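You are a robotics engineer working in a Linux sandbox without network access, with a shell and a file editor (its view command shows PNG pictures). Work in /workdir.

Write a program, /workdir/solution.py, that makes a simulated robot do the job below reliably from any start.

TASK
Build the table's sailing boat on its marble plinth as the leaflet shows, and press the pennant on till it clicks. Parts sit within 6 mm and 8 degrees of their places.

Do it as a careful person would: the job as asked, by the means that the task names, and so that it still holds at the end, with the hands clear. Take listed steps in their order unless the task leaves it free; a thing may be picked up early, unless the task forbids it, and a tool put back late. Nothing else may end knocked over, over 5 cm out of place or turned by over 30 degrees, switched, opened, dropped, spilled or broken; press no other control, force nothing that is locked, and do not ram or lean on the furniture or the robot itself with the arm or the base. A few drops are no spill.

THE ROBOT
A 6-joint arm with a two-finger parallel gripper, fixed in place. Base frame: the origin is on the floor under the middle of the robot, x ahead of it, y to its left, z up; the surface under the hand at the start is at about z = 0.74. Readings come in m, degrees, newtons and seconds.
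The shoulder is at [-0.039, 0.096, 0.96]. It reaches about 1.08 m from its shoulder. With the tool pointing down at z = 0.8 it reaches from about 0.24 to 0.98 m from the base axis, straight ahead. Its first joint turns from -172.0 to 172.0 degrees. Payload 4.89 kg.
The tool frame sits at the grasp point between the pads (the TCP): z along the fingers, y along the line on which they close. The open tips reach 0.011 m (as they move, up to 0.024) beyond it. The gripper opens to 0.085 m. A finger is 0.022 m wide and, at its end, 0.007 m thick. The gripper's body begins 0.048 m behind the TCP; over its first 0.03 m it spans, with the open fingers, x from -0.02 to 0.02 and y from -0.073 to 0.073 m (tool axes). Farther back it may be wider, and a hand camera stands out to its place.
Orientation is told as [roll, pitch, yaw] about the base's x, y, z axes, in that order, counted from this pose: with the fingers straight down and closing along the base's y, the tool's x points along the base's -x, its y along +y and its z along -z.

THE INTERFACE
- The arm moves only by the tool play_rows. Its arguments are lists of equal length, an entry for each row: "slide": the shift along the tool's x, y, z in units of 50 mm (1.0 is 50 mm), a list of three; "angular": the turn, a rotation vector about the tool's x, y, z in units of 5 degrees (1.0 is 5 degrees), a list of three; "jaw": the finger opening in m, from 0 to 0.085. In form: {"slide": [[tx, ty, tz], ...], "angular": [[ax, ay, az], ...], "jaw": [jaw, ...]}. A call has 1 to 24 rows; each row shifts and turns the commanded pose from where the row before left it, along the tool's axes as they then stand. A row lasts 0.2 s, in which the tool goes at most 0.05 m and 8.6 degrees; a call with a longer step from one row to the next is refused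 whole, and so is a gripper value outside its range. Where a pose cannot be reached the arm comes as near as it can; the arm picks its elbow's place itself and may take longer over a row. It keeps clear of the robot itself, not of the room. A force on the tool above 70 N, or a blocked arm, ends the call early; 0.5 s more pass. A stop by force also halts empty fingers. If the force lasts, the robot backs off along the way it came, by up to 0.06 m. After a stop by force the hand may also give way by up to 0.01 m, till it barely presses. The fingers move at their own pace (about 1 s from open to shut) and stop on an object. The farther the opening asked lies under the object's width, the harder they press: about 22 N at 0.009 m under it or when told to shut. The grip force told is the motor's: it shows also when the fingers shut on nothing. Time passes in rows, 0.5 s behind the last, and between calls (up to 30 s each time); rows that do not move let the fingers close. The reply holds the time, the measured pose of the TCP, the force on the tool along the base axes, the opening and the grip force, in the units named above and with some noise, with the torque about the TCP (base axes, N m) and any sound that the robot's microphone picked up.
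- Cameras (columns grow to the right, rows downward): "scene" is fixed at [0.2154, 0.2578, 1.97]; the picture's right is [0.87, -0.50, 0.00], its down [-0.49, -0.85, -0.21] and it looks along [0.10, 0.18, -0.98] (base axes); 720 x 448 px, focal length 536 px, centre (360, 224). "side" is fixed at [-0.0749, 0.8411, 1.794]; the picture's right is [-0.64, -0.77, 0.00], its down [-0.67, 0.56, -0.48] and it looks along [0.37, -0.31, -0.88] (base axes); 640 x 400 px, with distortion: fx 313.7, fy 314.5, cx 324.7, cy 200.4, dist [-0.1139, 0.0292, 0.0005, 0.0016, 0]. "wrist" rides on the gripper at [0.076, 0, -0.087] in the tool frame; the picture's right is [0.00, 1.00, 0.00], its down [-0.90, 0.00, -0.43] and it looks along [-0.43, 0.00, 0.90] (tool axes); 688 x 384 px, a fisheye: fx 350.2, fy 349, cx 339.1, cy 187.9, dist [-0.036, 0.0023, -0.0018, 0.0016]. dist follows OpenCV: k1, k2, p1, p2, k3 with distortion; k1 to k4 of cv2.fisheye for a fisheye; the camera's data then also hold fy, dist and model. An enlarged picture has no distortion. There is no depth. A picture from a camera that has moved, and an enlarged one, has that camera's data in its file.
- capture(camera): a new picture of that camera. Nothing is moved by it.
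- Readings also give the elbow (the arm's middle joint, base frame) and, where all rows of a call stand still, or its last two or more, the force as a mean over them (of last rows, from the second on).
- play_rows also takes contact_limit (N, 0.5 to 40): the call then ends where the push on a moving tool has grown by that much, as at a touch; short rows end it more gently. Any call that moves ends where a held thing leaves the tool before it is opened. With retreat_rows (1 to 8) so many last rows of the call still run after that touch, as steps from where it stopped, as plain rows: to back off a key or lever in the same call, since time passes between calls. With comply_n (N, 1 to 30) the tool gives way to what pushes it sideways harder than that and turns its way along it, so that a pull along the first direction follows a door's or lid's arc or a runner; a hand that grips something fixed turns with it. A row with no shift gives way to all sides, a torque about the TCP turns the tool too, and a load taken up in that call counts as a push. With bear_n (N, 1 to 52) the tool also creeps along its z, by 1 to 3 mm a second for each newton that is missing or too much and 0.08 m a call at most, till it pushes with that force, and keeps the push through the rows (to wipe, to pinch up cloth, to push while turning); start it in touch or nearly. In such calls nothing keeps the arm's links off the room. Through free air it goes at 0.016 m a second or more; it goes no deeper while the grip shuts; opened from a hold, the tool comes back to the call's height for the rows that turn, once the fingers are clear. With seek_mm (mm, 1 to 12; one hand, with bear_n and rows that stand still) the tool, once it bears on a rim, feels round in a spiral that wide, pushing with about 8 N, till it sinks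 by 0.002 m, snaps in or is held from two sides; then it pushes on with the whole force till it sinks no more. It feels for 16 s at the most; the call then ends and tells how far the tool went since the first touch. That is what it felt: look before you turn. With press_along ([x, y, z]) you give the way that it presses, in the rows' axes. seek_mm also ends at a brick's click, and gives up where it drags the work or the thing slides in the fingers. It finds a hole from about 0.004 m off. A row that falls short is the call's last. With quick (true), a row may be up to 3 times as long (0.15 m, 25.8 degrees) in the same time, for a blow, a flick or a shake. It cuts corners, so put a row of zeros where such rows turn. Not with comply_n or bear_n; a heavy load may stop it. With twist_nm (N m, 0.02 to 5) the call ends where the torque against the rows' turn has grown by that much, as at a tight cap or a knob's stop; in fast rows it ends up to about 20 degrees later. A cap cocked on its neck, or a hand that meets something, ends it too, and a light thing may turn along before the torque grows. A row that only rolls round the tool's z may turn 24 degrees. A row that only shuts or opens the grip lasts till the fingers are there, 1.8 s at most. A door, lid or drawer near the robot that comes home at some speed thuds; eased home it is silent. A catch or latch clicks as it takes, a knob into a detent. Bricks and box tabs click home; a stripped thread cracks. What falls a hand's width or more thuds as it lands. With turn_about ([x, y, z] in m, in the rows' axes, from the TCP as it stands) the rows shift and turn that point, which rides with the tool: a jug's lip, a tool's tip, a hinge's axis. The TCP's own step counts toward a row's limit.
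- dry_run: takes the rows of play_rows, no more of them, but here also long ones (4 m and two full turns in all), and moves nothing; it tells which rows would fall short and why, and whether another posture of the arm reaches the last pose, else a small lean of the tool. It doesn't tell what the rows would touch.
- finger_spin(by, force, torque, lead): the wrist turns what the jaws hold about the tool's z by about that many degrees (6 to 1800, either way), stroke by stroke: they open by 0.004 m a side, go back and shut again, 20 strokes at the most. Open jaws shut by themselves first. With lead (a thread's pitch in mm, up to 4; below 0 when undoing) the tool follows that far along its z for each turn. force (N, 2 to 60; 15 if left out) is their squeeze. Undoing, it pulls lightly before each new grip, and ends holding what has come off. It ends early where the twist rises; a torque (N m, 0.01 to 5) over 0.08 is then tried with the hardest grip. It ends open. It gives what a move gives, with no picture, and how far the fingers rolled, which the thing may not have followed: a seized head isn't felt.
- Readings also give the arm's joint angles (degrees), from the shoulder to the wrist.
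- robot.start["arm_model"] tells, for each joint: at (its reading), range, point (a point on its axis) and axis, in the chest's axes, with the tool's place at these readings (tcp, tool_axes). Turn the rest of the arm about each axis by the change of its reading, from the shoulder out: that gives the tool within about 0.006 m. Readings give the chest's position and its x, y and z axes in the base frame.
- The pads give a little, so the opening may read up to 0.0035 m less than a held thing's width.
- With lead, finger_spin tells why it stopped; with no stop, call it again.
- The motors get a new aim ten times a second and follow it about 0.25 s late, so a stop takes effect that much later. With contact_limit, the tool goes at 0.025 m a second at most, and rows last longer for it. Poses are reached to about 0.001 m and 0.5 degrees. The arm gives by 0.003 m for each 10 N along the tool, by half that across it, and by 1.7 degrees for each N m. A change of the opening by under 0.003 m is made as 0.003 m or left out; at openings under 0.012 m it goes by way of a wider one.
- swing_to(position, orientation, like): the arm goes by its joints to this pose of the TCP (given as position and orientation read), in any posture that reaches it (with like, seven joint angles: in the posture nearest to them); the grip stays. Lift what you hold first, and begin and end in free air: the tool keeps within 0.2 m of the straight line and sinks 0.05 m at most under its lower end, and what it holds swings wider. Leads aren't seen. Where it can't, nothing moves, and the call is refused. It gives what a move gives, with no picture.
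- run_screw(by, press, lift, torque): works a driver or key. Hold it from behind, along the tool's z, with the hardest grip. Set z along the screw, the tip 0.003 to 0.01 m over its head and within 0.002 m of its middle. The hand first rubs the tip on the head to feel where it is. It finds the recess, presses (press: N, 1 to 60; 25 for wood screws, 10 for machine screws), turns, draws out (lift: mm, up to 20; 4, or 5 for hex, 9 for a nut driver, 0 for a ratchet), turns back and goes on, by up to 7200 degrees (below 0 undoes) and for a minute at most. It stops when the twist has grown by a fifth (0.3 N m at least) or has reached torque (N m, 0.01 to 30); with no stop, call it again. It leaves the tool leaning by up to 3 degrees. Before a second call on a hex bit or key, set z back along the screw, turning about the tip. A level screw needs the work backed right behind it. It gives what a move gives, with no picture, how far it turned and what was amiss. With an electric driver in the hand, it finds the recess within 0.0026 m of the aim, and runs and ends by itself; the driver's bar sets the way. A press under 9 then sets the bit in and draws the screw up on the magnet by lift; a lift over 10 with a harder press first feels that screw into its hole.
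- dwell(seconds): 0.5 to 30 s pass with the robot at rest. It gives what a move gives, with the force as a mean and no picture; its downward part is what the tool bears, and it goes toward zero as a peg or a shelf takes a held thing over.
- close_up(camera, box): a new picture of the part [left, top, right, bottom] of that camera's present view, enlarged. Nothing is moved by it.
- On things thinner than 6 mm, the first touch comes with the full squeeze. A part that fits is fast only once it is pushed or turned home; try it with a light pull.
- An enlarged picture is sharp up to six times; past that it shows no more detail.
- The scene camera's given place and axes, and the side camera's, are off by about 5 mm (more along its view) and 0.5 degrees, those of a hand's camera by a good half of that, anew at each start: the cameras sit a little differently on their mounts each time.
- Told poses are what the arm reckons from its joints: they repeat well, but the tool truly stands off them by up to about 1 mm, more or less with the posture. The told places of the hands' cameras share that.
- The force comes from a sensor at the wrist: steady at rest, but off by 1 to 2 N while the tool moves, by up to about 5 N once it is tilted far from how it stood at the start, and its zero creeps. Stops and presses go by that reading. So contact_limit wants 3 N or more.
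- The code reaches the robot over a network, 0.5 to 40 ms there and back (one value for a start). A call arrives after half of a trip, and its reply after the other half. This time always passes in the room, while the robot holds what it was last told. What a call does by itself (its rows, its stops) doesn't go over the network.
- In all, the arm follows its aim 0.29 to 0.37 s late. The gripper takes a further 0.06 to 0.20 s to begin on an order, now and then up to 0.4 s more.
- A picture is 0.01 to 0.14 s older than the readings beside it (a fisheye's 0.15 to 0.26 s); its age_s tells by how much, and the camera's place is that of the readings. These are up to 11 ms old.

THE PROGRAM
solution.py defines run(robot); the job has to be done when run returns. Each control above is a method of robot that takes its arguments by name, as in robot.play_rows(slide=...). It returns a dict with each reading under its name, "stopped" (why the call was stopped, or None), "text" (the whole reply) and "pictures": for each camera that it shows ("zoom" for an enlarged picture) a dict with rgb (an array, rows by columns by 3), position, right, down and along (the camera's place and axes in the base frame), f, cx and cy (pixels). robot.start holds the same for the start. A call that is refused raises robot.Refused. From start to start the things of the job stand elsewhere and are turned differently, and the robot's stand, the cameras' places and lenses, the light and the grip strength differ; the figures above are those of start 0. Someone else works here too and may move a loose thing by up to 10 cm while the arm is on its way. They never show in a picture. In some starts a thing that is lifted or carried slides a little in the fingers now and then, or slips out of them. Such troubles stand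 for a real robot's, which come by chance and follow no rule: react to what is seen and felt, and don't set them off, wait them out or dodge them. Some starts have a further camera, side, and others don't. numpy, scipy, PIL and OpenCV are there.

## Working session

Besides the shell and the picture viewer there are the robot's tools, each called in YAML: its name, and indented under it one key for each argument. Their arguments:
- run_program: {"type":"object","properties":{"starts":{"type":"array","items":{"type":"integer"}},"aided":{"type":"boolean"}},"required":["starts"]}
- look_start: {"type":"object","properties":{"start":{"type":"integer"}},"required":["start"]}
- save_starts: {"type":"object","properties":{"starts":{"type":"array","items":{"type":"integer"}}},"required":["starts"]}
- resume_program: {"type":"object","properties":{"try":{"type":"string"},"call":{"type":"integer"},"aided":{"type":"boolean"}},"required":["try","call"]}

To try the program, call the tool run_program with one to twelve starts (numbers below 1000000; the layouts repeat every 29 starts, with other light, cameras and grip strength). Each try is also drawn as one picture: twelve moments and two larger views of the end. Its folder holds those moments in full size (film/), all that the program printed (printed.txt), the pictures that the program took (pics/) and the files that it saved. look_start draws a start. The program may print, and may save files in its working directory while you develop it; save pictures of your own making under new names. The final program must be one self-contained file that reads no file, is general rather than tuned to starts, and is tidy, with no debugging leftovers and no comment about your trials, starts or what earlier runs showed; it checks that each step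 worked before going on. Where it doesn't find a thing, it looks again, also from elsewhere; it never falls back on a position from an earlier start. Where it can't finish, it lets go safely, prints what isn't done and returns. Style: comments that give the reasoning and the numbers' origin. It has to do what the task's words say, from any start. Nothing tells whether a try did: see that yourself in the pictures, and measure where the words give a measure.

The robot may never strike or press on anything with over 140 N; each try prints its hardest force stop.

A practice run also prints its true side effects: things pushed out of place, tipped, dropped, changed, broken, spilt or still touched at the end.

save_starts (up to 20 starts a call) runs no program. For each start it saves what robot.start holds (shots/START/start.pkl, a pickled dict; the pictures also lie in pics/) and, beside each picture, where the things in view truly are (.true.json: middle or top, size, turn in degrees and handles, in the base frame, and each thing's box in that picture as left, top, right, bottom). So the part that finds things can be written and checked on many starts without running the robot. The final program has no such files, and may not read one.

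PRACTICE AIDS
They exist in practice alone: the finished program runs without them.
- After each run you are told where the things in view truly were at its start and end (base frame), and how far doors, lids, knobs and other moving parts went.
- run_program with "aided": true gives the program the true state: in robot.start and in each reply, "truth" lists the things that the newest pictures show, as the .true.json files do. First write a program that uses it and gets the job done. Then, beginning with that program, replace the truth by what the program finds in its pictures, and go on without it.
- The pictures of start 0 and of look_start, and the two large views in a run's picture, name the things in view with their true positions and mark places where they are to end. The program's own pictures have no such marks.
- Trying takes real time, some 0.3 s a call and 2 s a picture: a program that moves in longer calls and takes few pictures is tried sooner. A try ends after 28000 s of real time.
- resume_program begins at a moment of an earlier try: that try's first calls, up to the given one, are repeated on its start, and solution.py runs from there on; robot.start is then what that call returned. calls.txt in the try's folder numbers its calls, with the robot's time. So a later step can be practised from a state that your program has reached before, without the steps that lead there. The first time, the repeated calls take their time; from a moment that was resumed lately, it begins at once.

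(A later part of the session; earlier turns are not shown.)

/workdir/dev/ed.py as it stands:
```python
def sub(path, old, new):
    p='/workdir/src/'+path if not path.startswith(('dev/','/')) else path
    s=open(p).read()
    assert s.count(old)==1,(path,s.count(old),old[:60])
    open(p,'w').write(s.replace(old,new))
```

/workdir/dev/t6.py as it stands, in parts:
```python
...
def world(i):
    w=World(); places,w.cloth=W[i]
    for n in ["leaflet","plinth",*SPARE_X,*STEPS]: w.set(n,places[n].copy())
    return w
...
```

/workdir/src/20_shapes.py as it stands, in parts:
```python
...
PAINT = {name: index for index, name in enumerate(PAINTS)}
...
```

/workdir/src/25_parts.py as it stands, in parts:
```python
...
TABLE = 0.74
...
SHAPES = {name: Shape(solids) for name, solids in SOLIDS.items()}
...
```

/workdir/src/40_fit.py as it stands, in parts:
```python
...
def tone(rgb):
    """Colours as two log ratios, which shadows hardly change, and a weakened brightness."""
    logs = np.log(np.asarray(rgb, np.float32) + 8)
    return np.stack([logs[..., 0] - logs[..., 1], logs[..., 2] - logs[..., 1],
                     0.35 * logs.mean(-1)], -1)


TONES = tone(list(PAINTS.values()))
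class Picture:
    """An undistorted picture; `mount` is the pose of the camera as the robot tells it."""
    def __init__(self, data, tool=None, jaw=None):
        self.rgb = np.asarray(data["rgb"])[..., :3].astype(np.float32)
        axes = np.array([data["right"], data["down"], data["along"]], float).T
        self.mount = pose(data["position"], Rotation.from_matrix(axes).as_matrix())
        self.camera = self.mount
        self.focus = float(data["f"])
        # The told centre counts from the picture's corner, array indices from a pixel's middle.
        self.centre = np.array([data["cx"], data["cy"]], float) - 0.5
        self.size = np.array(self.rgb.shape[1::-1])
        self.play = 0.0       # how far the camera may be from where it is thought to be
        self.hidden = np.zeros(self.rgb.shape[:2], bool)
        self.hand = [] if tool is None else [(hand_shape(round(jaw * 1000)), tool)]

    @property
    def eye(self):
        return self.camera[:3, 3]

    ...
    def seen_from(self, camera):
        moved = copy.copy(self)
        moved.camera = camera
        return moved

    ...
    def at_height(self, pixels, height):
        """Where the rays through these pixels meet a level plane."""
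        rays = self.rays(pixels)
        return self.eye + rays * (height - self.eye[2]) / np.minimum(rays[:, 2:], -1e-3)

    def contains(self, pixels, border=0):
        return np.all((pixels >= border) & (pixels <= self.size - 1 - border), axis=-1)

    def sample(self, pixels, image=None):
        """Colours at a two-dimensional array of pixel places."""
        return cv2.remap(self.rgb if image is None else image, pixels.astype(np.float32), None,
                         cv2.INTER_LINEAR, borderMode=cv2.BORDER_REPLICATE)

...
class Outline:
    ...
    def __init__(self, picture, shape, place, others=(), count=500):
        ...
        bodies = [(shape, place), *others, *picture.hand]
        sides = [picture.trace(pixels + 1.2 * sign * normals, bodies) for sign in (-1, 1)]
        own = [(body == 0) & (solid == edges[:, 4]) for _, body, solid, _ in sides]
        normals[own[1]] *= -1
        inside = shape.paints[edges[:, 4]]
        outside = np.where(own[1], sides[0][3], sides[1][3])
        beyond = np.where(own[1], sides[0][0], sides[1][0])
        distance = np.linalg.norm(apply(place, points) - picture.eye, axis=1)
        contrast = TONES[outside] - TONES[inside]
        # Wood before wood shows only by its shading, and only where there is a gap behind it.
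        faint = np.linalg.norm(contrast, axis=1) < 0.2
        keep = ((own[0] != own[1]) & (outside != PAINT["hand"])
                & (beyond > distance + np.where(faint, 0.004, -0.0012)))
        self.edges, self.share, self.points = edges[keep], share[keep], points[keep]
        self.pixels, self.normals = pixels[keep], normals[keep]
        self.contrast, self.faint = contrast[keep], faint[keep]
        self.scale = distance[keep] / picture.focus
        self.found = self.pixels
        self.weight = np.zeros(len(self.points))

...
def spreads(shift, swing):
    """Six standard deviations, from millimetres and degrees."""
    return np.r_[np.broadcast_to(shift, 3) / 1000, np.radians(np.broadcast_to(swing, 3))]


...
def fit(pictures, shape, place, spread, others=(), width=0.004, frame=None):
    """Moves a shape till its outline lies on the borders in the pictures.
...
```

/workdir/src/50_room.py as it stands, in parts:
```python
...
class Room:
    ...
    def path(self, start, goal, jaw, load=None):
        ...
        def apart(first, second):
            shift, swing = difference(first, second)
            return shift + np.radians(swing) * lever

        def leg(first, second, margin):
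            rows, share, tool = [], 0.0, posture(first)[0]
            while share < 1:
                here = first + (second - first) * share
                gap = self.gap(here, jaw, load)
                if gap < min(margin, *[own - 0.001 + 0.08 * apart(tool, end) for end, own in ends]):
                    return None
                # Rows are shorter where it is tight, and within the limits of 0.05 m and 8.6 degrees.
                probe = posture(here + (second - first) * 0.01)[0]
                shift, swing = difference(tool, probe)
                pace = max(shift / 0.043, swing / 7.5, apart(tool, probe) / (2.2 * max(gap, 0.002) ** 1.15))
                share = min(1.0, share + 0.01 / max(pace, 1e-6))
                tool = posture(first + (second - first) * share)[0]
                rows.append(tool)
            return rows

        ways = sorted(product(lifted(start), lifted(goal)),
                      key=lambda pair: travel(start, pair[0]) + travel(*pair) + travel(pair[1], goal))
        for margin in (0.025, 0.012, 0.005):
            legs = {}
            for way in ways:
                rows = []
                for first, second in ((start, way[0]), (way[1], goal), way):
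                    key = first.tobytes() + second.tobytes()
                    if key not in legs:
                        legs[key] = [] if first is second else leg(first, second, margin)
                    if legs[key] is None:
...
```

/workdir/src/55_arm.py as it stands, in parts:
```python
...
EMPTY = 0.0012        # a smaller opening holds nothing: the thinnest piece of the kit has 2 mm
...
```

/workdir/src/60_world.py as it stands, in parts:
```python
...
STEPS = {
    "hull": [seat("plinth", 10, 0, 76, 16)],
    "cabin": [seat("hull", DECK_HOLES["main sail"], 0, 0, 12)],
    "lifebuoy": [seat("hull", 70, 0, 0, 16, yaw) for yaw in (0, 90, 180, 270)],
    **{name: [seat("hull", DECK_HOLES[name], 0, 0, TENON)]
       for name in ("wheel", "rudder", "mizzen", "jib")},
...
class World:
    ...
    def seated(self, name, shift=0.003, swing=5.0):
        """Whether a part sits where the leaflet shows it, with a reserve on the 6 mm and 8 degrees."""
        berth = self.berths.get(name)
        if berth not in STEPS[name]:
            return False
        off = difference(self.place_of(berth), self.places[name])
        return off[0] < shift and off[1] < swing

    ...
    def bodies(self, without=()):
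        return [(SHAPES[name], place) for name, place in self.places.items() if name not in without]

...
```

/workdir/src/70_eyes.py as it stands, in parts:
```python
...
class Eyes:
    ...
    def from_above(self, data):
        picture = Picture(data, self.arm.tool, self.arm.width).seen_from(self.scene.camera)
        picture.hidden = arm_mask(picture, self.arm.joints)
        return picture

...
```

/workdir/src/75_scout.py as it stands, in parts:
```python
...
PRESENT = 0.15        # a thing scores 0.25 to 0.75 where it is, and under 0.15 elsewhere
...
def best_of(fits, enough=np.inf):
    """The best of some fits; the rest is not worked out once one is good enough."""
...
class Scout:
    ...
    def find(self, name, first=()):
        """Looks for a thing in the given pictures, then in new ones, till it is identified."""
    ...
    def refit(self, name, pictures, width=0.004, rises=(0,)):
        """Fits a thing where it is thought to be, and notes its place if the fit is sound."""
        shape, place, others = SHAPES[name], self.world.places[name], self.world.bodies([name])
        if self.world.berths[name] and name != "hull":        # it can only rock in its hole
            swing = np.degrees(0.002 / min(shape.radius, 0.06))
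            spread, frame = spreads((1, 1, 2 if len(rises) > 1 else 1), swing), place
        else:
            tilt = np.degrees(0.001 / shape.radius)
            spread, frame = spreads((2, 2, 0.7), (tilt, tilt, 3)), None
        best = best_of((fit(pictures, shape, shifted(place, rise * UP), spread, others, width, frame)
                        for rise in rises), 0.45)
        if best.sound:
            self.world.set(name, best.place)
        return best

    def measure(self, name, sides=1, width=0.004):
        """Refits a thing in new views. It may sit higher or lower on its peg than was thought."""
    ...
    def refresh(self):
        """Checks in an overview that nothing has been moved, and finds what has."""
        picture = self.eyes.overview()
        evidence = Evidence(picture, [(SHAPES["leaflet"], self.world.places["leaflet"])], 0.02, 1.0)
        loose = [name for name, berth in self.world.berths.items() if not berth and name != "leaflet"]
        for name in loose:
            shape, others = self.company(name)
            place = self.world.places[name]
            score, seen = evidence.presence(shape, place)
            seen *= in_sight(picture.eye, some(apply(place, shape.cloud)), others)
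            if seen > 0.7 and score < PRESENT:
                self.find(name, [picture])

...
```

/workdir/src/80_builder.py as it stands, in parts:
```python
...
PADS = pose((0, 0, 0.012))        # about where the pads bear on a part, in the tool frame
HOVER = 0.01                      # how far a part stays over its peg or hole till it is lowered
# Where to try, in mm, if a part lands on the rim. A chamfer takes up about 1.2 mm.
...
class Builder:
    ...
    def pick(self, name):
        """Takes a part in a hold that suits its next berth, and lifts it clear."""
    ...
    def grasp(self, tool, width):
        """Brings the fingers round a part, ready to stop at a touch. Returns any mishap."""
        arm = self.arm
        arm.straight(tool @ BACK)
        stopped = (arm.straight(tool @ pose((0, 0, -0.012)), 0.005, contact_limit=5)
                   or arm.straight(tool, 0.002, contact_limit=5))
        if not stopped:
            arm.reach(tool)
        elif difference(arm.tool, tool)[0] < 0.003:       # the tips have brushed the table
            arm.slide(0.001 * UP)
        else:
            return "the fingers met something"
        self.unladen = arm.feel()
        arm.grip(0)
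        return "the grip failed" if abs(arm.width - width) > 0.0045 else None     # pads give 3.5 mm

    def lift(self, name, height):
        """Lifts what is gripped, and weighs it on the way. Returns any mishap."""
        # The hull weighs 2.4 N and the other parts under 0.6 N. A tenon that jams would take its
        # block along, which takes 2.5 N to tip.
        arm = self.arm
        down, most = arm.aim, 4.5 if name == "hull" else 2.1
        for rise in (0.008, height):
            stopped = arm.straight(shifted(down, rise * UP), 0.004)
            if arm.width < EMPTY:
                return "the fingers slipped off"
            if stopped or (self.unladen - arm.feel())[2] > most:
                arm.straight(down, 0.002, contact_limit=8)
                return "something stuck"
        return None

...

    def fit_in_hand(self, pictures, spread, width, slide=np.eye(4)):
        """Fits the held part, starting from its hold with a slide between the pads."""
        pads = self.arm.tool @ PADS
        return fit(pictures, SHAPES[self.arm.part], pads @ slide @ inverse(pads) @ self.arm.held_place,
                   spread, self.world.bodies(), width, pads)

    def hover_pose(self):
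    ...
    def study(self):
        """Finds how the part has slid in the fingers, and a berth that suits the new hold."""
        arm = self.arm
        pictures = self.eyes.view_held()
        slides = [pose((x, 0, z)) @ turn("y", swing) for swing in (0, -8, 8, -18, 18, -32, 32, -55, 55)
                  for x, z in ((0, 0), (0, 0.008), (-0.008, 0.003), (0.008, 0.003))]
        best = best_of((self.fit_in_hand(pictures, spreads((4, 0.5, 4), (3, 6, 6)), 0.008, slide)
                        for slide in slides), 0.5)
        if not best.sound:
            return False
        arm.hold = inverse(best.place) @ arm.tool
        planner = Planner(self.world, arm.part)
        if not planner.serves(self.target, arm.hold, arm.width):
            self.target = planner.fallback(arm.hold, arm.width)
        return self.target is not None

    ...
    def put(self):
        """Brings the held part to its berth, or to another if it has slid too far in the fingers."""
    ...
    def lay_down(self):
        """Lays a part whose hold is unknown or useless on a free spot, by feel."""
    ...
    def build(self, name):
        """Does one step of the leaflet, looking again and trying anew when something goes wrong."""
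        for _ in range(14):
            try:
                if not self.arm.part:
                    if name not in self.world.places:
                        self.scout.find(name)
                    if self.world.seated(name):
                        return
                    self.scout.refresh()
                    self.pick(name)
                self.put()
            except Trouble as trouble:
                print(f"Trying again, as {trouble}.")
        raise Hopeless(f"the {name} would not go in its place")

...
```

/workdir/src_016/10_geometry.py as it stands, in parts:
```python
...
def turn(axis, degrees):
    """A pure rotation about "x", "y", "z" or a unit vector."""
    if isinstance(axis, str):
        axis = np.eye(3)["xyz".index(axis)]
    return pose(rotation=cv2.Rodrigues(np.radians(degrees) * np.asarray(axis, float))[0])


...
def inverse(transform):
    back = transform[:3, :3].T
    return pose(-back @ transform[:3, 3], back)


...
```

View /workdir/v/a.jpg

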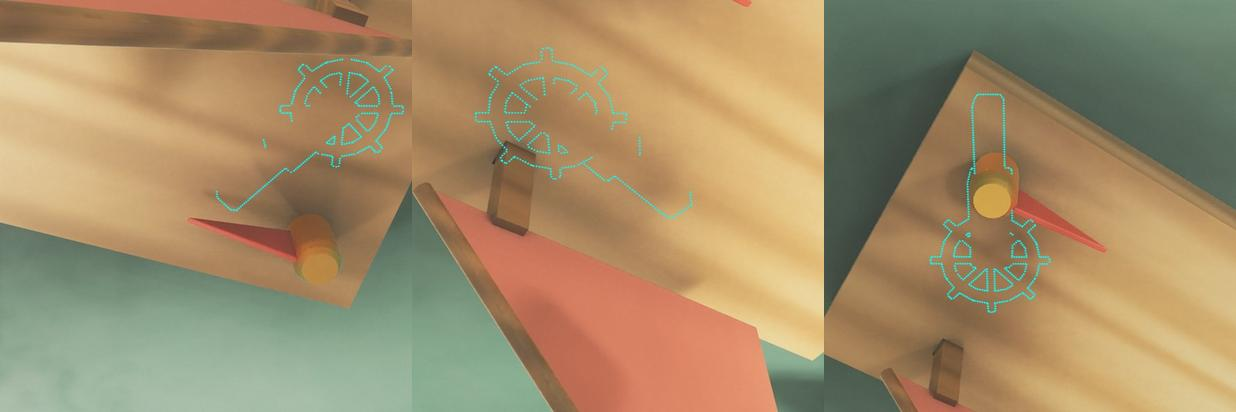

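```bash
cd /workdir/dev; cat > e1.py <<'EOF'
from ed import sub
sub('50_room.py','''                if gap < min(margin, *[own - 0.001 + 0.08 * apart(tool, end) for end, own in ends]):
''','''                widening = min(0.08, 8 * margin)
                if gap < min(margin, *[own - 0.001 + widening * apart(tool, end) for end, own in ends]):
''')
sub('50_room.py','for margin in (0.025, 0.012, 0.005):','for margin in (0.025, 0.012, 0.005, 0.002):')

sub('80_builder.py','''        arm = self.arm
        down, most = arm.aim, 4.5 if name == "hull" else 2.1
''','''        arm = self.arm
        down, width, most = arm.aim, arm.width, 4.5 if name == "hull" else 2.1
''')
sub('80_builder.py','''            if arm.width < EMPTY:
                return "the fingers slipped off"''','''            if arm.width < max(EMPTY, width - 0.005):
                return "the fingers slipped off"''')
sub('80_builder.py','''    def fit_in_hand(self, pictures, spread, width, slide=np.eye(4)):
        """Fits the held part, starting from its hold with a slide between the pads."""
        pads = self.arm.tool @ PADS
        return fit(pictures, SHAPES[self.arm.part], pads @ slide @ inverse(pads) @ self.arm.held_place,
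                   spread, self.world.bodies(), width, pads)
''','''    def fit_in_hand(self, pictures, spread, width, slides=(np.eye(4),)):
        """Fits the held part, starting from its hold with each of some slides between the pads."""
        name, pads = self.arm.part, self.arm.tool @ PADS

        def fits(places):
            for place in places:
                yield fit(pictures, SHAPES[name], place, spread, self.world.bodies(), width, pads)

        best = best_of(fits(pads @ slide @ inverse(pads) @ self.arm.held_place for slide in slides), 0.5)
        # A round part rolls between the pads, and a fit may then take one face of its thin sail or
        # flag for the other.
        rolled = [best.place @ turn("z", side * roll) for roll in (3, 7, 13, 22, 35) for side in (-1, 1)]
        return best_of(chain([best], fits(rolled if name in ROLLING else [])), 0.5)
''')
sub('80_builder.py','''        best = best_of((self.fit_in_hand(pictures, spreads((4, 0.5, 4), (3, 6, 6)), 0.008, slide)
                        for slide in slides), 0.5)
''','''        best = self.fit_in_hand(pictures, spreads((4, 0.5, 4), (3, 6, 6)), 0.008, slides)
''')
sub('80_builder.py','''HOVER = 0.01 ''','''ROLLING = ("mizzen", "main sail", "pennant")
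HOVER = 0.01 ''')
sub('80_builder.py','''        for _ in range(14):
            try:
                if not self.arm.part:
                    if name not in self.world.places:
                        self.scout.find(name)
                    if self.world.seated(name):
                        return
                    self.scout.refresh()
                    self.pick(name)
                self.put()
            except Trouble as trouble:
                print(f"Trying again, as {trouble}.")
''','''        setbacks = 0      # how often the part has been held up since it was picked
        for _ in range(16):
            try:
                if setbacks > 1 and self.arm.part:
                    self.lay_down()
                if not self.arm.part and name not in self.world.places:
                    self.scout.find(name)
                if self.world.seated(name):
                    return
                self.scout.refresh()
                if not self.arm.part:
                    setbacks = 0
                    self.pick(name)
                self.put()
            except Trouble as trouble:
                setbacks += 1
                print(f"Trying again, as {trouble}.")
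''')

sub('40_fit.py','''        self.hidden = np.zeros(self.rgb.shape[:2], bool)
''','''        self.hidden = np.zeros(self.rgb.shape[:2], bool)
        self.cloth = None     # the table's outline, for a camera that may look past it
''')
sub('40_fit.py','''    def contains(self, pixels, border=0):''','''    def past_table(self, pixels):
        """Which of the pixels look past the table's edge, into a room of unknown colours."""
        if self.cloth is None:
            return np.zeros(len(pixels), bool)
        sides = ConvexHull(self.cloth).equations
        return np.any(self.at_height(pixels, TABLE)[:, :2] @ sides[:, :2].T + sides[:, 2] > 0, axis=1)

    def contains(self, pixels, border=0):''')
sub('40_fit.py','''        contrast = TONES[outside] - TONES[inside]
''','''        contrast = TONES[outside] - TONES[inside]
        unknown = (outside == PAINT["table"]) & picture.past_table(pixels)
        if unknown.any():
            beside = (pixels + normals * (0.002 * picture.focus / distance)[:, None])[unknown]
            contrast[unknown] = tone(picture.sample(beside[None])[0]) - TONES[inside[unknown]]
''')
sub('70_eyes.py','''        picture = Picture(data, self.arm.tool, self.arm.width)
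        return picture.seen_from(''','''        picture = Picture(data, self.arm.tool, self.arm.width)
        picture.cloth = self.world.cloth
        return picture.seen_from(''')

sub('75_scout.py','''            tilt = np.degrees(0.001 / shape.radius)
''','''            tilt = np.degrees(0.001 / shape.radius) if name in STEPS else 0.02
''')
sub('75_scout.py','''            if seen > 0.7 and score < PRESENT:
''','''            if seen > 0.7 and score < PRESENT and not self.measure(name):
''')
EOF
PYTHONPATH=. python e1.py; cd ..; grep -n "def seated" -A8 src/60_world.py; ./build.sh dev; python -c "import solution"
```

```text
75:    def seated(self, name, shift=0.003, swing=5.0):
76-        """Whether a part sits where the leaflet shows it, with a reserve on the 6 mm and 8 degrees."""
77-        berth = self.berths.get(name)
78-        if berth not in STEPS[name]:
79-            return False
80-        off = difference(self.place_of(berth), self.places[name])
81-        return off[0] < shift and off[1] < swing
82-
83-    def berth_now(self, name):
```

run_program:
  starts: [3,6,7,8,9,10]
  aided: true

```text
start 3: the program ran to its end; ended at 300 s after 123 calls; force stops 0; side effects: none; picture: runs/019_start3/film.png
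truly, at the start (base frame, m): boat hull middle [0.371, 0.826, 0.771], turned 24.0 degrees; blue cabin middle [0.803, 0.624, 0.75], turned -55.0 degrees; red lifebuoy middle [0.043, 0.718, 0.745], turned -152.0 degrees; steering wheel middle [0.174, 0.539, 0.771], turned 67.0 degrees; boat rudder middle [0.441, 0.551, 0.746], turned -42.0 degrees; blue mizzen sail middle [0.111, 0.512, 0.816], turned 1.0 degrees; orange jib sail middle [0.636, 0.614, 0.83], turned -1.0 degrees; white main sail middle [0.09, 0.582, 0.846], turned 1.0 degrees; red pennant middle [0.669, 0.543, 0.781], turned -1.0 degrees; sail block middle [0.081, 0.547, 0.755], turned 1.0 degrees; marble plinth middle [0.35, 0.655, 0.763], turned 0.0 degrees
truly, at the end (base frame, m): boat hull middle [0.371, 0.826, 0.771], turned 24.0 degrees; blue cabin middle [0.803, 0.624, 0.75], turned -55.0 degrees; red lifebuoy middle [0.043, 0.718, 0.745], turned -152.0 degrees; steering wheel middle [0.174, 0.539, 0.771], turned 67.0 degrees; boat rudder middle [0.441, 0.551, 0.746], turned -42.0 degrees; blue mizzen sail middle [0.111, 0.512, 0.816], turned 1.0 degrees; orange jib sail middle [0.636, 0.614, 0.83], turned -1.0 degrees; white main sail middle [0.09, 0.582, 0.846], turned 1.0 degrees; red pennant middle [0.669, 0.543, 0.781], turned -1.0 degrees
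 0.2  -0.02  0.04] [ 0.   -0.15 -0.07] err [-6.79  9.63 -1.64]
[ 95   230]  presence hull 0.58/1.0, hull 0.47/1.0, hull 0.31/1.0
[ 95   230]  look_into_block
[ 96   240]   aim off [2.12 0.85] [ 71.3  -3.1 103.   99.5  89.4 -18.5]
[ 98   241]   fit#82 sail block q=0.49 d=0.51 moved [-1.21  0.54  0.02] [-0.    0.01  1.24] err [0.13 1.7  0.04]
[ 98   241]  presence mizz 0.19/1.0, main 0.54/1.0, mizz -0.65/1.0, main -0.47/1.0, jib -0.49/1.0, penn -0.26/1.0, jib -0.40/1.0, penn -0.55/1.0, mizz 0.19/1.0, main 0.54/1.0
[ 98   241]  look_into_block
[ 99   245]   aim off [9.53 1.36] [ 23.2  27.   74.2 106.1  75.7 -65.9]
[101   246]   fit#83 sail block q=0.49 d=0.51 moved [-1.14  2.25  0.01] [-0.    0.01 -1.32] err [548.49  33.44   0.03]
[101   246]  presence mizz -0.45/1.0, main -0.61/1.0, mizz -0.38/1.0, main -0.51/1.0, jib -0.42/1.0, penn -0.61/1.0, jib 0.49/1.0, penn 0.11/1.0, jib 0.49/1.0, penn 0.11/1.0
[101   246]  identify plinth
[102   248]   aim off [5.09 1.03] [ 50.3  30.   78.3 107.6  89.2 -84.4]
[104   250]   fit#84 plinth q=0.44 d=0.55 moved [3.04 1.52 0.19] [-0.39  1.69 -0.04] err [1.06 2.07 0.18]
[104   250]   presence plin 0.63/1.0
[104   250]   fit#85 plinth q=0.48 d=0.66 moved [-3.65 -0.68  0.27] [2.22 1.77 0.88] err [1.85 2.18 0.23]
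[104   250]   presence plin 0.63/1.0
[104   250]   fit#86 plinth q=0.09 d=0.90 moved [-2.17 -0.81  0.03] [-0.03 -0.44  1.52] err [ 6.03 26.42  0.03]
[104   250]   presence plin 0.22/1.0
[104   250]   fit#87 plinth q=0.09 d=0.90 moved [2.43 0.44 0.03] [0.16 0.07 1.61] err [ 6.14 26.86  0.02]
[104   250]   presence plin 0.22/1.0
[104   250]   fit#88 plinth q=0.01 d=0.98 moved [-0.46  0.31  0.01] [ 0.05  0.22 -0.43] err [ 4.62 -4.95  0.01]
[104   250]  presence plin 0.16/1.0
[104   250]  identify -> True
[104   250]  calibrate_wrist
[105   253]   aim off [3.76 0.97] [ 53.8  18.8 108.2 141.3  87.7  -5.5]
[108   256]   aim off [4.25 1.31] [ 59.2  38.8  66.   96.6 102.  -60.1]
[112   265]   aim off [5.27 0.9 ] [ 58.6  62.1  25.8  73.   93.4 164. ]
[115   268]   aim off [4.72 1.05] [ 50.4  30.4  83.7 118.7  75.2 111.3]
[117   269]   calibrate [ 0.24 -1.58  4.3 ] [ 0.12  0.04 -0.16] body [-0.45 -2.38 -0.15] [ 0.01 -0.07 -0.75] [0.45 0.58]
Looking again, as the views of the plinth do not agree.
Not done, as the kit cannot be made out. Not in place: hull, cabin, lifebuoy, wheel, rudder, mizzen, jib, main sail, pennant.
[123   300] aim off [4.27 0.71] [-10.6   3.8  94.5  97.6  90.3 111.6]
[123   300] end cpu 33.582709977 pics 32

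start 6: the program ran to its end; ended at 798 s after 506 calls; force stops 0; side effects: none; picture: runs/019_start6/film.png
truly, at the start (base frame, m): boat hull middle [0.805, -0.164, 0.771], turned 91.0 degrees; blue cabin middle [0.489, -0.467, 0.75], turned -62.0 degrees; red lifebuoy middle [0.73, 0.065, 0.745], turned 98.0 degrees; steering wheel middle [0.714, -0.207, 0.748], turned -179.0 degrees; boat rudder middle [0.743, -0.477, 0.746], turned 20.0 degrees; blue mizzen sail middle [0.556, -0.032, 0.816], turned -76.0 degrees; orange jib sail middle [0.64, -0.625, 0.83], turned -92.0 degrees; white main sail middle [0.619, 0.004, 0.846], turned -76.0 degrees; red pennant middle [0.569, -0.656, 0.781], turned -92.0 degrees; sail block middle [0.583, 0.004, 0.755], turned -76.0 degrees; marble plinth middle [0.605, -0.3, 0.763], turned -90.0 degrees
truly, at the end (base frame, m): boat hull middle [0.605, -0.31, 0.801], turned -90.0 degrees; blue cabin middle [0.606, -0.303, 0.826], turned -90.0 degrees; red lifebuoy middle [0.605, -0.38, 0.822], turned 0.0 degrees; steering wheel middle [0.604, -0.239, 0.825], turned -90.0 degrees; boat rudder middle [0.604, -0.146, 0.81], turned -90.0 degrees; blue mizzen sail middle [0.604, -0.179, 0.861], turned -90.0 degrees; orange jib sail middle [0.606, -0.391, 0.876], turned -90.0 degrees; white main sail middle [0.605, -0.275, 0.892], turned -90.0 degrees; red pennant middle [0.606, -0.301, 0.991], turned -90.0 degrees
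 3.85 -1.37 -4.94]
[480   760]  fit#244 hull q=0.01 d=0.98 moved [-0.43 -0.01 -0.03] [-0.   -0.03 -0.43] err [ 1.14 -0.15 15.58]
[480   760] measure -> True
[480   760] build hull
[480   760] DONE hull [ 1.1  -0.23 -0.1 ] [-0.11 -0.03  0.42] cpu 91 pics 83
[480   760] measure cabin
[483   764]  fit#245 cabin q=0.85 d=0.38 moved [-0.29  0.47  0.37] [-0.03 -0.15  0.09] err [-0.6   0.17  0.53]
[483   764] measure -> True
[483   764] build cabin
[483   764] DONE cabin [-0.61 -0.08  0.31] [0.3  0.04 0.07] cpu 91 pics 84
[483   764] measure lifebuoy
[486   770]  fit#246 lifebuoy q=0.81 d=0.15 moved [ 0.27 -0.03  0.19] [-0.08 -0.04 -0.06] err [-0.4  -1.86  0.2 ]
[486   770] measure -> True
[486   770] build lifebuoy
[486   770] DONE lifebuoy [-0.94 -1.4   0.64] [ 0.34 -0.13  0.03] cpu 92 pics 85
[486   770] measure wheel
[490   781]  fit#247 wheel q=0.85 d=0.07 moved [-1.06 -0.02 -0.11] [-0.59 -0.9  -0.08] err [ 0.99 -0.63  0.72]
[490   781] measure -> True
[490   781] build wheel
[490   781] DONE wheel [-0.46 -0.58  0.41] [-0.16 -2.69  0.04] cpu 92 pics 86
[490   781] measure rudder
[493   784]  fit#248 rudder q=0.98 d=0.00 moved [0.01 0.33 1.12] [ 0.08 -0.34 -0.21] err [ 1.4  -0.17  0.33]
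[493   784] measure -> True
[493   784] build rudder
[493   784] DONE rudder [-0.6  -0.14  1.51] [ 0.17 -2.37  0.02] cpu 92 pics 87
[493   784] measure mizzen
[496   786]  fit#249 mizzen q=0.98 d=0.01 moved [ 0.55 -0.06 -0.47] [-0.42 -0.31 -0.13] err [1.86 0.13 0.77]
[496   786] measure -> True
[496   786] build mizzen
[496   786] DONE mizzen [-0.35  0.24  0.45] [-0.07 -2.47  0.04] cpu 93 pics 88
[496   786] measure jib
[499   790]  fit#250 jib q=0.97 d=0.11 moved [0.29 1.82 0.13] [-0.08 -0.42  0.  ] err [ 1.35 -0.43 -0.16]
[499   790] measure -> True
[499   790] build jib
[499   790] DONE jib [0.3  1.17 0.31] [-0.59 -2.31  0.09] cpu 93 pics 89
[499   790] measure main sail
[502   793]  fit#251 main sail q=0.97 d=0.01 moved [ 1.13  0.36 -0.31] [-0.28 -0.22  0.34] err [ 1.13 -0.62  0.35]
[502   793] measure -> True
[502   793] build main sail
[502   793] DONE main sail [0.07 0.04 0.48] [-0.46 -2.7   0.18] cpu 93 pics 90
[502   793] measure pennant
[505   795]  fit#252 pennant q=0.93 d=0.11 moved [-0.05 -0.   -1.21] [ 0.19  0.17 -0.21] err [ 0.68 -1.28  0.54]
[505   795] measure -> True
[505   795] build pennant
[505   795] DONE pennant [ 0.83 -0.52 -0.3 ] [ 0.36  0.36 -0.49] cpu 93 pics 91
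The boat is built, and its pennant has clicked.
[506   798] end cpu 93.069953469 pics 91

start 7: the program ran to its end; ended at 659 s after 416 calls; force stops 0; side effects: none; picture: runs/019_start7/film.png
truly, at the start (base frame, m): boat hull middle [0.519, 0.674, 0.771], turned -23.0 degrees; blue cabin middle [0.503, 0.257, 0.75], turned 99.0 degrees; red lifebuoy middle [0.396, 0.844, 0.745], turned 16.0 degrees; steering wheel middle [0.291, 0.537, 0.748], turned -138.0 degrees; boat rudder middle [0.684, 0.435, 0.746], turned -147.0 degrees; blue mizzen sail middle [0.24, 0.659, 0.816], turned -44.0 degrees; orange jib sail middle [0.674, 0.319, 0.83], turned -43.0 degrees; white main sail middle [0.273, 0.724, 0.846], turned -44.0 degrees; red pennant middle [0.651, 0.245, 0.781], turned -43.0 degrees; marble plinth middle [0.463, 0.463, 0.763], turned -45.0 degrees; fittings block middle [0.644, 0.3, 0.76], turned -43.0 degrees
truly, at the end (base frame, m): boat hull middle [0.47, 0.456, 0.801], turned -45.0 degrees; blue cabin middle [0.465, 0.461, 0.826], turned -45.0 degrees; red lifebuoy middle [0.521, 0.406, 0.822], turned -45.0 degrees; steering wheel middle [0.421, 0.506, 0.825], turned -45.0 degrees; boat rudder middle [0.354, 0.572, 0.81], turned -45.0 degrees; blue mizzen sail middle [0.378, 0.549, 0.861], turned -45.0 degrees; orange jib sail middle [0.528, 0.399, 0.876], turned -45.0 degrees; white main sail middle [0.446, 0.481, 0.892], turned -45.0 degrees; red pennant middle [0.466, 0.463, 0.991], turned -46.0 degrees
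0.01 -0.    0.28] err [ 0.5  -0.21 15.47]
[391   630] measure -> True
[391   630] build hull
[391   630] DONE hull [-0.92  0.47  0.95] [-0.29 -0.97  0.42] cpu 60 pics 60
[391   630] measure cabin
[394   633]  fit#145 cabin q=0.98 d=0.01 moved [ 0.26 -0.4  -0.14] [ 0.08 -0.31 -0.32] err [ 0.14 -0.96  0.03]
[394   633] measure -> True
[394   633] build cabin
[394   633] DONE cabin [-0.12 -0.64  0.15] [ 0.11 -0.23 -0.09] cpu 60 pics 61
[394   633] measure lifebuoy
[397   636]  fit#146 lifebuoy q=0.81 d=0.15 moved [ 1.27 -0.46 -0.28] [ 0.59  0.05 -0.26] err [-0.44 -0.74  0.23]
[397   636] measure -> True
[397   636] build lifebuoy
[397   636] DONE lifebuoy [ 0.75 -0.53  1.01] [ 0.76  0.03 -0.12] cpu 61 pics 62
[397   636] measure wheel
[400   640]  fit#147 wheel q=0.92 d=0.06 moved [ 0.35  0.05 -0.88] [ 0.13 -0.62 -0.3 ] err [-0.15 -0.46  0.21]
[400   640] measure -> True
[400   640] build wheel
[400   640] DONE wheel [-0.33  0.64  0.04] [ 0.19 -2.51 -0.27] cpu 61 pics 63
[400   640] measure rudder
[403   644]  fit#148 rudder q=0.97 d=0.01 moved [-0.38  0.39  0.04] [-0.04 -0.13 -0.06] err [ 0.65 -0.66 -0.33]
[403   644] measure -> True
[403   644] build rudder
[403   644] DONE rudder [-0.29  0.99  0.8 ] [-0.27 -2.17  0.03] cpu 61 pics 64
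[403   644] measure mizzen
[406   646]  fit#149 mizzen q=0.98 d=0.00 moved [-0.26  0.14 -0.45] [ 0.17 -2.13 -0.03] err [-0.25 -0.56  0.24]
[406   646] measure -> True
[406   646] build mizzen
[406   646] DONE mizzen [-0.41  0.76 -0.1 ] [ 0.06 -2.32  0.09] cpu 61 pics 65
[406   646] measure jib
[409   650]  fit#150 jib q=0.90 d=0.16 moved [-0.77 -1.48 -0.22] [-0.19 -0.34 -0.52] err [-0.66 -0.75 -0.08]
[409   650] measure -> True
[409   650] build jib
[409   650] DONE jib [-0.39 -0.6   0.66] [ 0.46 -2.19 -0.05] cpu 62 pics 66
[409   650] measure main sail
[412   653]  fit#151 main sail q=0.98 d=0.01 moved [ 0.08 -0.11 -0.76] [-0.01 -0.32 -0.31] err [ 0.37 -0.86  0.27]
[412   653] measure -> True
[412   653] build main sail
[412   653] DONE main sail [-0.02 -0.3   0.48] [-0.33 -2.58 -0.06] cpu 62 pics 67
[412   653] measure pennant
[415   655]  fit#152 pennant q=0.91 d=0.16 moved [ 0.16  0.49 -0.86] [-0.21 -0.72 -0.31] err [ 0.33 -0.19 -0.14]
[415   655] measure -> True
[415   655] build pennant
[415   655] DONE pennant [ 0.33  0.46 -0.54] [-0.05 -0.42 -0.9 ] cpu 62 pics 68
The boat is built, and its pennant has clicked.
[416   659] aim off [2.02 0.11] [-28.1   3.   95.3  98.2  89.9 -44.4]
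[416   659] end cpu 61.85804831 pics 68

start 8: the program ran to its end; ended at 803 s after 517 calls; force stops 0; side effects: none; picture: runs/019_start8/film.png
truly, at the start (base frame, m): boat hull middle [0.458, 0.696, 0.771], turned -34.0 degrees; blue cabin middle [0.605, 0.484, 0.75], turned 27.0 degrees; red lifebuoy middle [0.293, 0.699, 0.745], turned -166.0 degrees; steering wheel middle [-0.053, 0.832, 0.748], turned 115.0 degrees; boat rudder middle [0.219, 0.467, 0.746], turned 4.0 degrees; blue mizzen sail middle [0.093, 0.641, 0.816], turned -14.0 degrees; orange jib sail middle [0.607, 0.286, 0.83], turned -59.0 degrees; white main sail middle [0.09, 0.714, 0.846], turned -14.0 degrees; red pennant middle [0.565, 0.22, 0.781], turned -59.0 degrees; marble plinth middle [0.357, 0.499, 0.763], turned -45.0 degrees
truly, at the end (base frame, m): boat hull middle [0.364, 0.491, 0.801], turned -45.0 degrees; blue cabin middle [0.359, 0.497, 0.826], turned -45.0 degrees; red lifebuoy middle [0.412, 0.442, 0.822], turned 135.0 degrees; steering wheel middle [0.314, 0.541, 0.825], turned -45.0 degrees; boat rudder middle [0.248, 0.607, 0.81], turned -45.0 degrees; blue mizzen sail middle [0.271, 0.584, 0.861], turned -45.0 degrees; orange jib sail middle [0.42, 0.433, 0.876], turned -45.0 degrees; white main sail middle [0.34, 0.516, 0.892], turned -45.0 degrees; red pennant middle [0.359, 0.498, 0.991], turned -45.0 degrees; sail block middle [0.072, 0.682, 0.755], turned -14.0 degrees
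7] measure -> True
[495   777] build cabin
[495   777] DONE cabin [ 0.32 -0.08  0.13] [0.21 0.02 0.3 ] cpu 71 pics 82
[495   777] measure lifebuoy
[498   781]  fit#147 lifebuoy q=0.79 d=0.17 moved [ 0.08 -0.61 -0.09] [0.28 0.25 0.12] err [ 0.19 -1.96  1.11]
[498   781] measure -> True
[498   781] build lifebuoy
[498   781] DONE lifebuoy [ 0.15 -2.23  0.96] [0.52 0.26 0.03] cpu 72 pics 83
[498   781] measure wheel
[501   785]  fit#148 wheel q=0.65 d=0.20 moved [-0.32 -0.4  -0.99] [0.49 0.27 0.07] err [ 0.58 -0.25  0.72]
[501   785] measure -> True
[501   785] build wheel
[501   785] DONE wheel [ 0.12 -0.22 -0.26] [ 0.35 -1.72  0.34] cpu 72 pics 84
[501   785] measure rudder
[504   788]  fit#149 rudder q=0.97 d=0.01 moved [-0.32 -1.53 -0.33] [-0.24  0.06  0.53] err [-0.78 -0.38  0.3 ]
[504   788] measure -> True
[504   788] build rudder
[504   788] DONE rudder [-0.58 -1.43  0.75] [-0.2  -2.08  0.26] cpu 72 pics 85
[504   788] measure mizzen
[507   790]  fit#150 mizzen q=0.98 d=0.00 moved [ 0.09 -1.48 -0.57] [ 0.25 -1.52  0.32] err [-0.35 -0.6   1.07]
[507   790] measure -> True
[507   790] build mizzen
[507   790] DONE mizzen [-0.37 -0.99 -0.08] [-0.01 -2.09  0.35] cpu 72 pics 86
[507   790] measure jib
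[510   794]  fit#151 jib q=0.26 d=0.72 moved [-0.57 -0.6  -0.89] [-1.51 -0.15  1.36] err [ 1.24  0.68 -0.58]
[510   794]  fit#152 jib q=0.47 d=0.66 moved [-0.54  0.23  5.67] [ 0.78 -1.46  0.84] err [-0.75  0.73 10.26]
[510   794]  fit#153 jib q=0.47 d=0.66 moved [-0.09 -0.27  1.11] [ 1.19 -1.03  0.89] err [-0.72 -0.61 10.93]
[510   794]  fit#154 jib q=0.92 d=0.18 moved [ 0.7  -0.21  5.47] [ 1.1  -1.1   0.64] err [-0.1  -0.89  0.27]
[510   794] measure -> True
[510   794] build jib
[510   794] DONE jib [ 0.2  -0.6  -0.01] [ 1.53 -2.    0.1 ] cpu 73 pics 87
[510   794] measure main sail
[513   797]  fit#155 main sail q=0.97 d=0.01 moved [ 0.5  -0.92 -0.54] [-0.24  0.11 -0.05] err [ 0.53 -0.52  0.8 ]
[513   797] measure -> True
[513   797] build main sail
[513   797] DONE main sail [ 0.4   0.01 -0.1 ] [-0.39 -2.23  0.08] cpu 73 pics 88
[513   797] measure pennant
[516   799]  fit#156 pennant q=0.90 d=0.19 moved [-0.08 -1.11 -0.84] [ 0.14  0.07 -0.56] err [ 0.26 -0.99  0.91]
[516   799] measure -> True
[516   799] build pennant
[516   799] DONE pennant [-0.22 -0.27  0.08] [-0.03 -0.3  -0.33] cpu 73 pics 89
The boat is built, and its pennant has clicked.
[517   802] aim off [2.44 0.4 ] [ 98.6   3.3  94.7  98.   90.  -33.4]
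[517   802] end cpu 73.193485638 pics 89

start 9: the program ran to its end; ended at 87 s after 37 calls; force stops 0; side effects: none; picture: runs/019_start9/film.png
truly, at the start (base frame, m): boat hull middle [0.727, 0.389, 0.771], turned -59.0 degrees; blue cabin middle [0.706, 0.069, 0.75], turned -39.0 degrees; red lifebuoy middle [0.263, 0.449, 0.745], turned 162.0 degrees; steering wheel middle [0.294, 0.788, 0.748], turned -53.0 degrees; boat rudder middle [0.507, 0.489, 0.746], turned -145.0 degrees; blue mizzen sail middle [0.197, 0.623, 0.816], turned -56.0 degrees; orange jib sail middle [0.541, 0.216, 0.83], turned -15.0 degrees; white main sail middle [0.243, 0.679, 0.846], turned -56.0 degrees; red pennant middle [0.557, 0.139, 0.781], turned -15.0 degrees; fittings block middle [0.524, 0.184, 0.76], turned -15.0 degrees; marble plinth middle [0.428, 0.428, 0.763], turned -45.0 degrees
truly, at the end (base frame, m): boat hull middle [0.727, 0.389, 0.771], turned -59.0 degrees; blue cabin middle [0.706, 0.069, 0.75], turned -39.0 degrees; red lifebuoy middle [0.263, 0.449, 0.745], turned 162.0 degrees; steering wheel middle [0.294, 0.788, 0.748], turned -53.0 degrees; boat rudder middle [0.507, 0.489, 0.746], turned -145.0 degrees; blue mizzen sail middle [0.197, 0.623, 0.816], turned -56.0 degrees; orange jib sail middle [0.541, 0.216, 0.83], turned -15.0 degrees; white main sail middle [0.243, 0.679, 0.846], turned -56.0 degrees; red pennant middle [0.557, 0.139, 0.781], turned -15.0 degrees
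ence leaf 0.69/0.7, leaf 0.66/1.0, leaf 0.55/0.7
[ 30    68]  fit#55 plinth q=0.91 d=0.05 moved [ 1.55  1.31 -0.  ] [0.   0.   2.81]
[ 30    68]  fit#56 plinth q=0.91 d=0.04 moved [-1.49 -1.71 -0.  ] [-0.   -0.    2.79]
[ 30    68]  fit#57 plinth q=0.05 d=0.91 moved [-0.63  1.7   0.  ] [ 0.  -0.  -2.3]
[ 30    68]  presence plin 0.69/1.0, plin 0.69/1.0, plin 0.27/1.0
[ 30    68]  fit#58 sail block q=0.88 d=0.08 moved [-0.47 -0.53 -0.  ] [ 0.   -0.    2.96] err [ 314.88 -490.33    0.02]
[ 30    68]  fit#59 sail block q=0.88 d=0.07 moved [ 0.47  0.53 -0.  ] [-0.    0.    2.95] err [ 314.88 -490.33    0.02]
[ 30    68]  fit#60 sail block q=0.78 d=0.16 moved [-3.43  1.27 -0.  ] [-0.    0.   -2.25] err [  4.61 -10.8    0.02]
[ 30    68]  presence sail 0.78/1.0, sail 0.78/1.0, sail 0.66/1.0
[ 30    68]  fit#61 fittings block q=0.78 d=0.16 moved [-3.63  1.49 -0.  ] [-0.    0.   -2.25] err [-310.39  472.2    -0.  ]
[ 30    68]  fit#62 fittings block q=0.78 d=0.16 moved [ 3.65 -1.4  -0.  ] [ 0.   -0.   -2.13] err [-310.31  472.24   -0.  ]
[ 30    68]  fit#63 fittings block q=0.07 d=0.87 moved [0.8  0.46 0.  ] [ 0.   -0.   -0.28] err [-312.24  475.93    0.  ]
[ 30    68]  presence fitt 0.67/1.0, fitt 0.67/1.0, fitt 0.42/1.0
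[ 30    68]  fit#64 hull q=0.92 d=0.16 moved [ 0.65 -2.78 -0.  ] [-0.    0.    1.28] err [-1.36 -8.95 -0.  ]
[ 30    68]  fit#65 hull q=0.55 d=0.72 moved [ 9.81  0.79 -0.  ] [0.   0.   2.84] err [-19.16  19.72  -0.  ]
[ 30    68]  fit#66 hull q=0.25 d=0.72 moved [ 3.21  0.38 -0.68] [-0.01  0.62  0.28] err [ 7.54 -2.85 -1.64]
[ 30    68]  presence hull 0.60/1.0, hull 0.49/1.0, hull 0.32/1.0
[ 30    68]  look_into_block
[ 33    79]   fit#67 sail block q=0.49 d=0.51 moved [-1.09  5.94  0.04] [-0.01 -0.01 -2.9 ] err [ 314.4  -479.22    0.06]
[ 33    79]  presence mizz -0.42/1.0, main -0.46/1.0, mizz -0.53/1.0, main -0.50/1.0, jib -0.39/1.0, penn -0.39/1.0, jib 0.52/1.0, penn 0.25/1.0, jib 0.52/1.0, penn 0.25/1.0
[ 33    79]  look_into_block
[ 36    84]   fit#68 sail block q=0.66 d=0.35 moved [ 0.94 -1.74  0.25] [ 0.02  0.01 -1.79] err [0.99 1.89 0.26]
Looking again, as a block is not where the overview showed it.
Not done, as the kit cannot be made out. Not in place: hull, cabin, lifebuoy, wheel, rudder, mizzen, jib, main sail, pennant.
[ 37    87] presence mizz -0.21/1.0, main 0.45/1.0, mizz -0.59/1.0, main -0.33/1.0, jib -0.40/1.0, penn -0.17/1.0, jib -0.43/1.0, penn -0.38/1.0, mizz -0.21/1.0, main 0.45/1.0
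[ 37    87] end cpu 27.111578199 pics 12

start 10: the program ran to its end; ended at 2148 s after 1124 calls; force stops 0; side effects: none; picture: runs/019_start10/film.png
truly, at the start (base frame, m): boat hull middle [0.524, 0.6, 0.771], turned -34.0 degrees; blue cabin middle [0.718, 0.371, 0.75], turned -40.0 degrees; red lifebuoy middle [0.182, 0.46, 0.745], turned 142.0 degrees; steering wheel middle [0.365, 0.774, 0.748], turned 179.0 degrees; boat rudder middle [0.368, 0.334, 0.746], turned -159.0 degrees; blue mizzen sail middle [0.243, 0.632, 0.816], turned -45.0 degrees; orange jib sail middle [0.589, 0.185, 0.83], turned -81.0 degrees; white main sail middle [0.278, 0.695, 0.846], turned -45.0 degrees; red pennant middle [0.525, 0.14, 0.781], turned -81.0 degrees; sail block middle [0.247, 0.677, 0.755], turned -45.0 degrees; marble plinth middle [0.463, 0.463, 0.763], turned -45.0 degrees
truly, at the end (base frame, m): boat hull middle [0.47, 0.456, 0.801], turned -45.0 degrees; blue cabin middle [0.465, 0.461, 0.826], turned -45.0 degrees; red lifebuoy middle [0.52, 0.405, 0.822], turned -46.0 degrees; steering wheel middle [0.421, 0.506, 0.825], turned -45.0 degrees; boat rudder middle [0.354, 0.572, 0.81], turned -45.0 degrees; blue mizzen sail middle [0.355, 0.323, 0.744], turned -101.0 degrees; orange jib sail middle [0.589, 0.185, 0.83], turned -81.0 degrees; white main sail middle [0.279, 0.696, 0.846], turned -45.0 degrees; red pennant middle [0.525, 0.14, 0.781], turned -81.0 degrees
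  49.8  50.6 126.7  74.7 -28.3]
[1115  2116]      fit#575 assembly q=0.01 d=0.96 moved [-0.01 -0.24  0.09] [-0.05 -0.16  0.08]
[1115  2116]      presence asse 0.46/0.8, asse 0.46/0.7
[1115  2116]      fit#576 assembly q=0.00 d=0.97 moved [0.02 0.08 0.03] [ 0.38  0.45 -1.2 ]
[1115  2116]      presence asse 0.38/0.8, asse 0.43/0.8
[1115  2116]      fit#577 assembly q=0.03 d=0.95 moved [-0.13 -1.24 -0.61] [-4.68 -0.79 -0.43]
[1115  2116]      presence asse 0.47/0.7, asse 0.53/0.7
[1115  2116]      fit#578 assembly q=0.00 d=0.97 moved [0. 0. 0.] [0. 0. 0.]
[1115  2116]      presence asse 0.36/0.8, asse 0.32/0.7
[1115  2116]      fit#579 assembly q=0.01 d=0.98 moved [-0.05  0.6   1.02] [-1.8  -1.24 -0.1 ]
[1115  2116]     presence asse 0.32/0.7, asse 0.35/0.7
[1115  2116]     identify -> False
Not done, as the hull is nowhere to be seen. Not in place: hull, mizzen, jib, main sail, pennant.
[1115  2116] lay_down
[1116  2130]  aim off [9.59 1.07] [ 34.5  -9.9 130.1 120.6  90.4  -9.6]
[1117  2136]  . 24 3.5 [289.  317.  892.6] F [0.0, -0.7, -0.4] w 0.0109 
[1118  2138]  . 24 3.5 [289.1 317.1 877.2] F [0.4, -0.5, 0.5] w 0.0109 stopped in row 10: the force on the tool changed by as much as was asked; the commanded pose now lies on the row's line, as far along as the tool got
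[1118  2138]  aim off [0.   1.11] [ 34.4  -2.9 135.6 133.2  90.4  -9.8]
[1119  2140]  aim off [0.17 1.11] [ 34.4  -2.9 135.6 133.2  90.4  -9.8]
[1120  2142]  aim off [0.58 1.11] [ 34.4  -8.7 131.4 123.2  90.4  -9.7]
[1120  2142]  identify mizzen
[1121  2143]   aim off [1.22 1.16] [ 34.3   0.3 138.4 139.1  90.4  -9.8]
[1123  2144]   fit#580 mizzen q=0.95 d=0.08 moved [5.42 1.05 6.27] [ 1.09 -3.01  0.59] err [0.97 0.12 0.55]
[1123  2144]   presence mizz 0.49/0.8
[1123  2144]   fit#581 mizzen q=0.04 d=0.95 moved [-0.33  0.1  -2.99] [0.26 5.67 0.1 ] err [-13.36  -4.46   0.31]
[1123  2144]   presence mizz -0.18/0.9
[1123  2144]   fit#582 mizzen q=0.95 d=0.07 moved [-19.3    0.06  -5.66] [-0.   26.95  0.35] err [0.97 0.13 0.55]
[1123  2144]   presence mizz 0.49/0.8
[1123  2144]   fit#583 mizzen q=0.34 d=0.90 moved [ 9.18 -0.59 -0.26] [-0.24 -6.88 -0.35] err [1.02 0.11 0.23]
[1123  2144]   presence mizz 0.04/0.9
[1123  2144]   fit#584 mizzen q=0.12 d=0.87 moved [ 2.47  0.09 -0.73] [ 0.09 -2.1  -0.02] err [-22.41 -15.25   0.3 ]
[1123  2144]  presence mizz -0.30/1.0
[1123  2144]  identify -> True
[1124  2148] aim off [7.96 1.04] [92.8  4.  94.5 98.4 90.6 -8.9]
[1124  2148] end cpu 463.238016007 pics 232
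```

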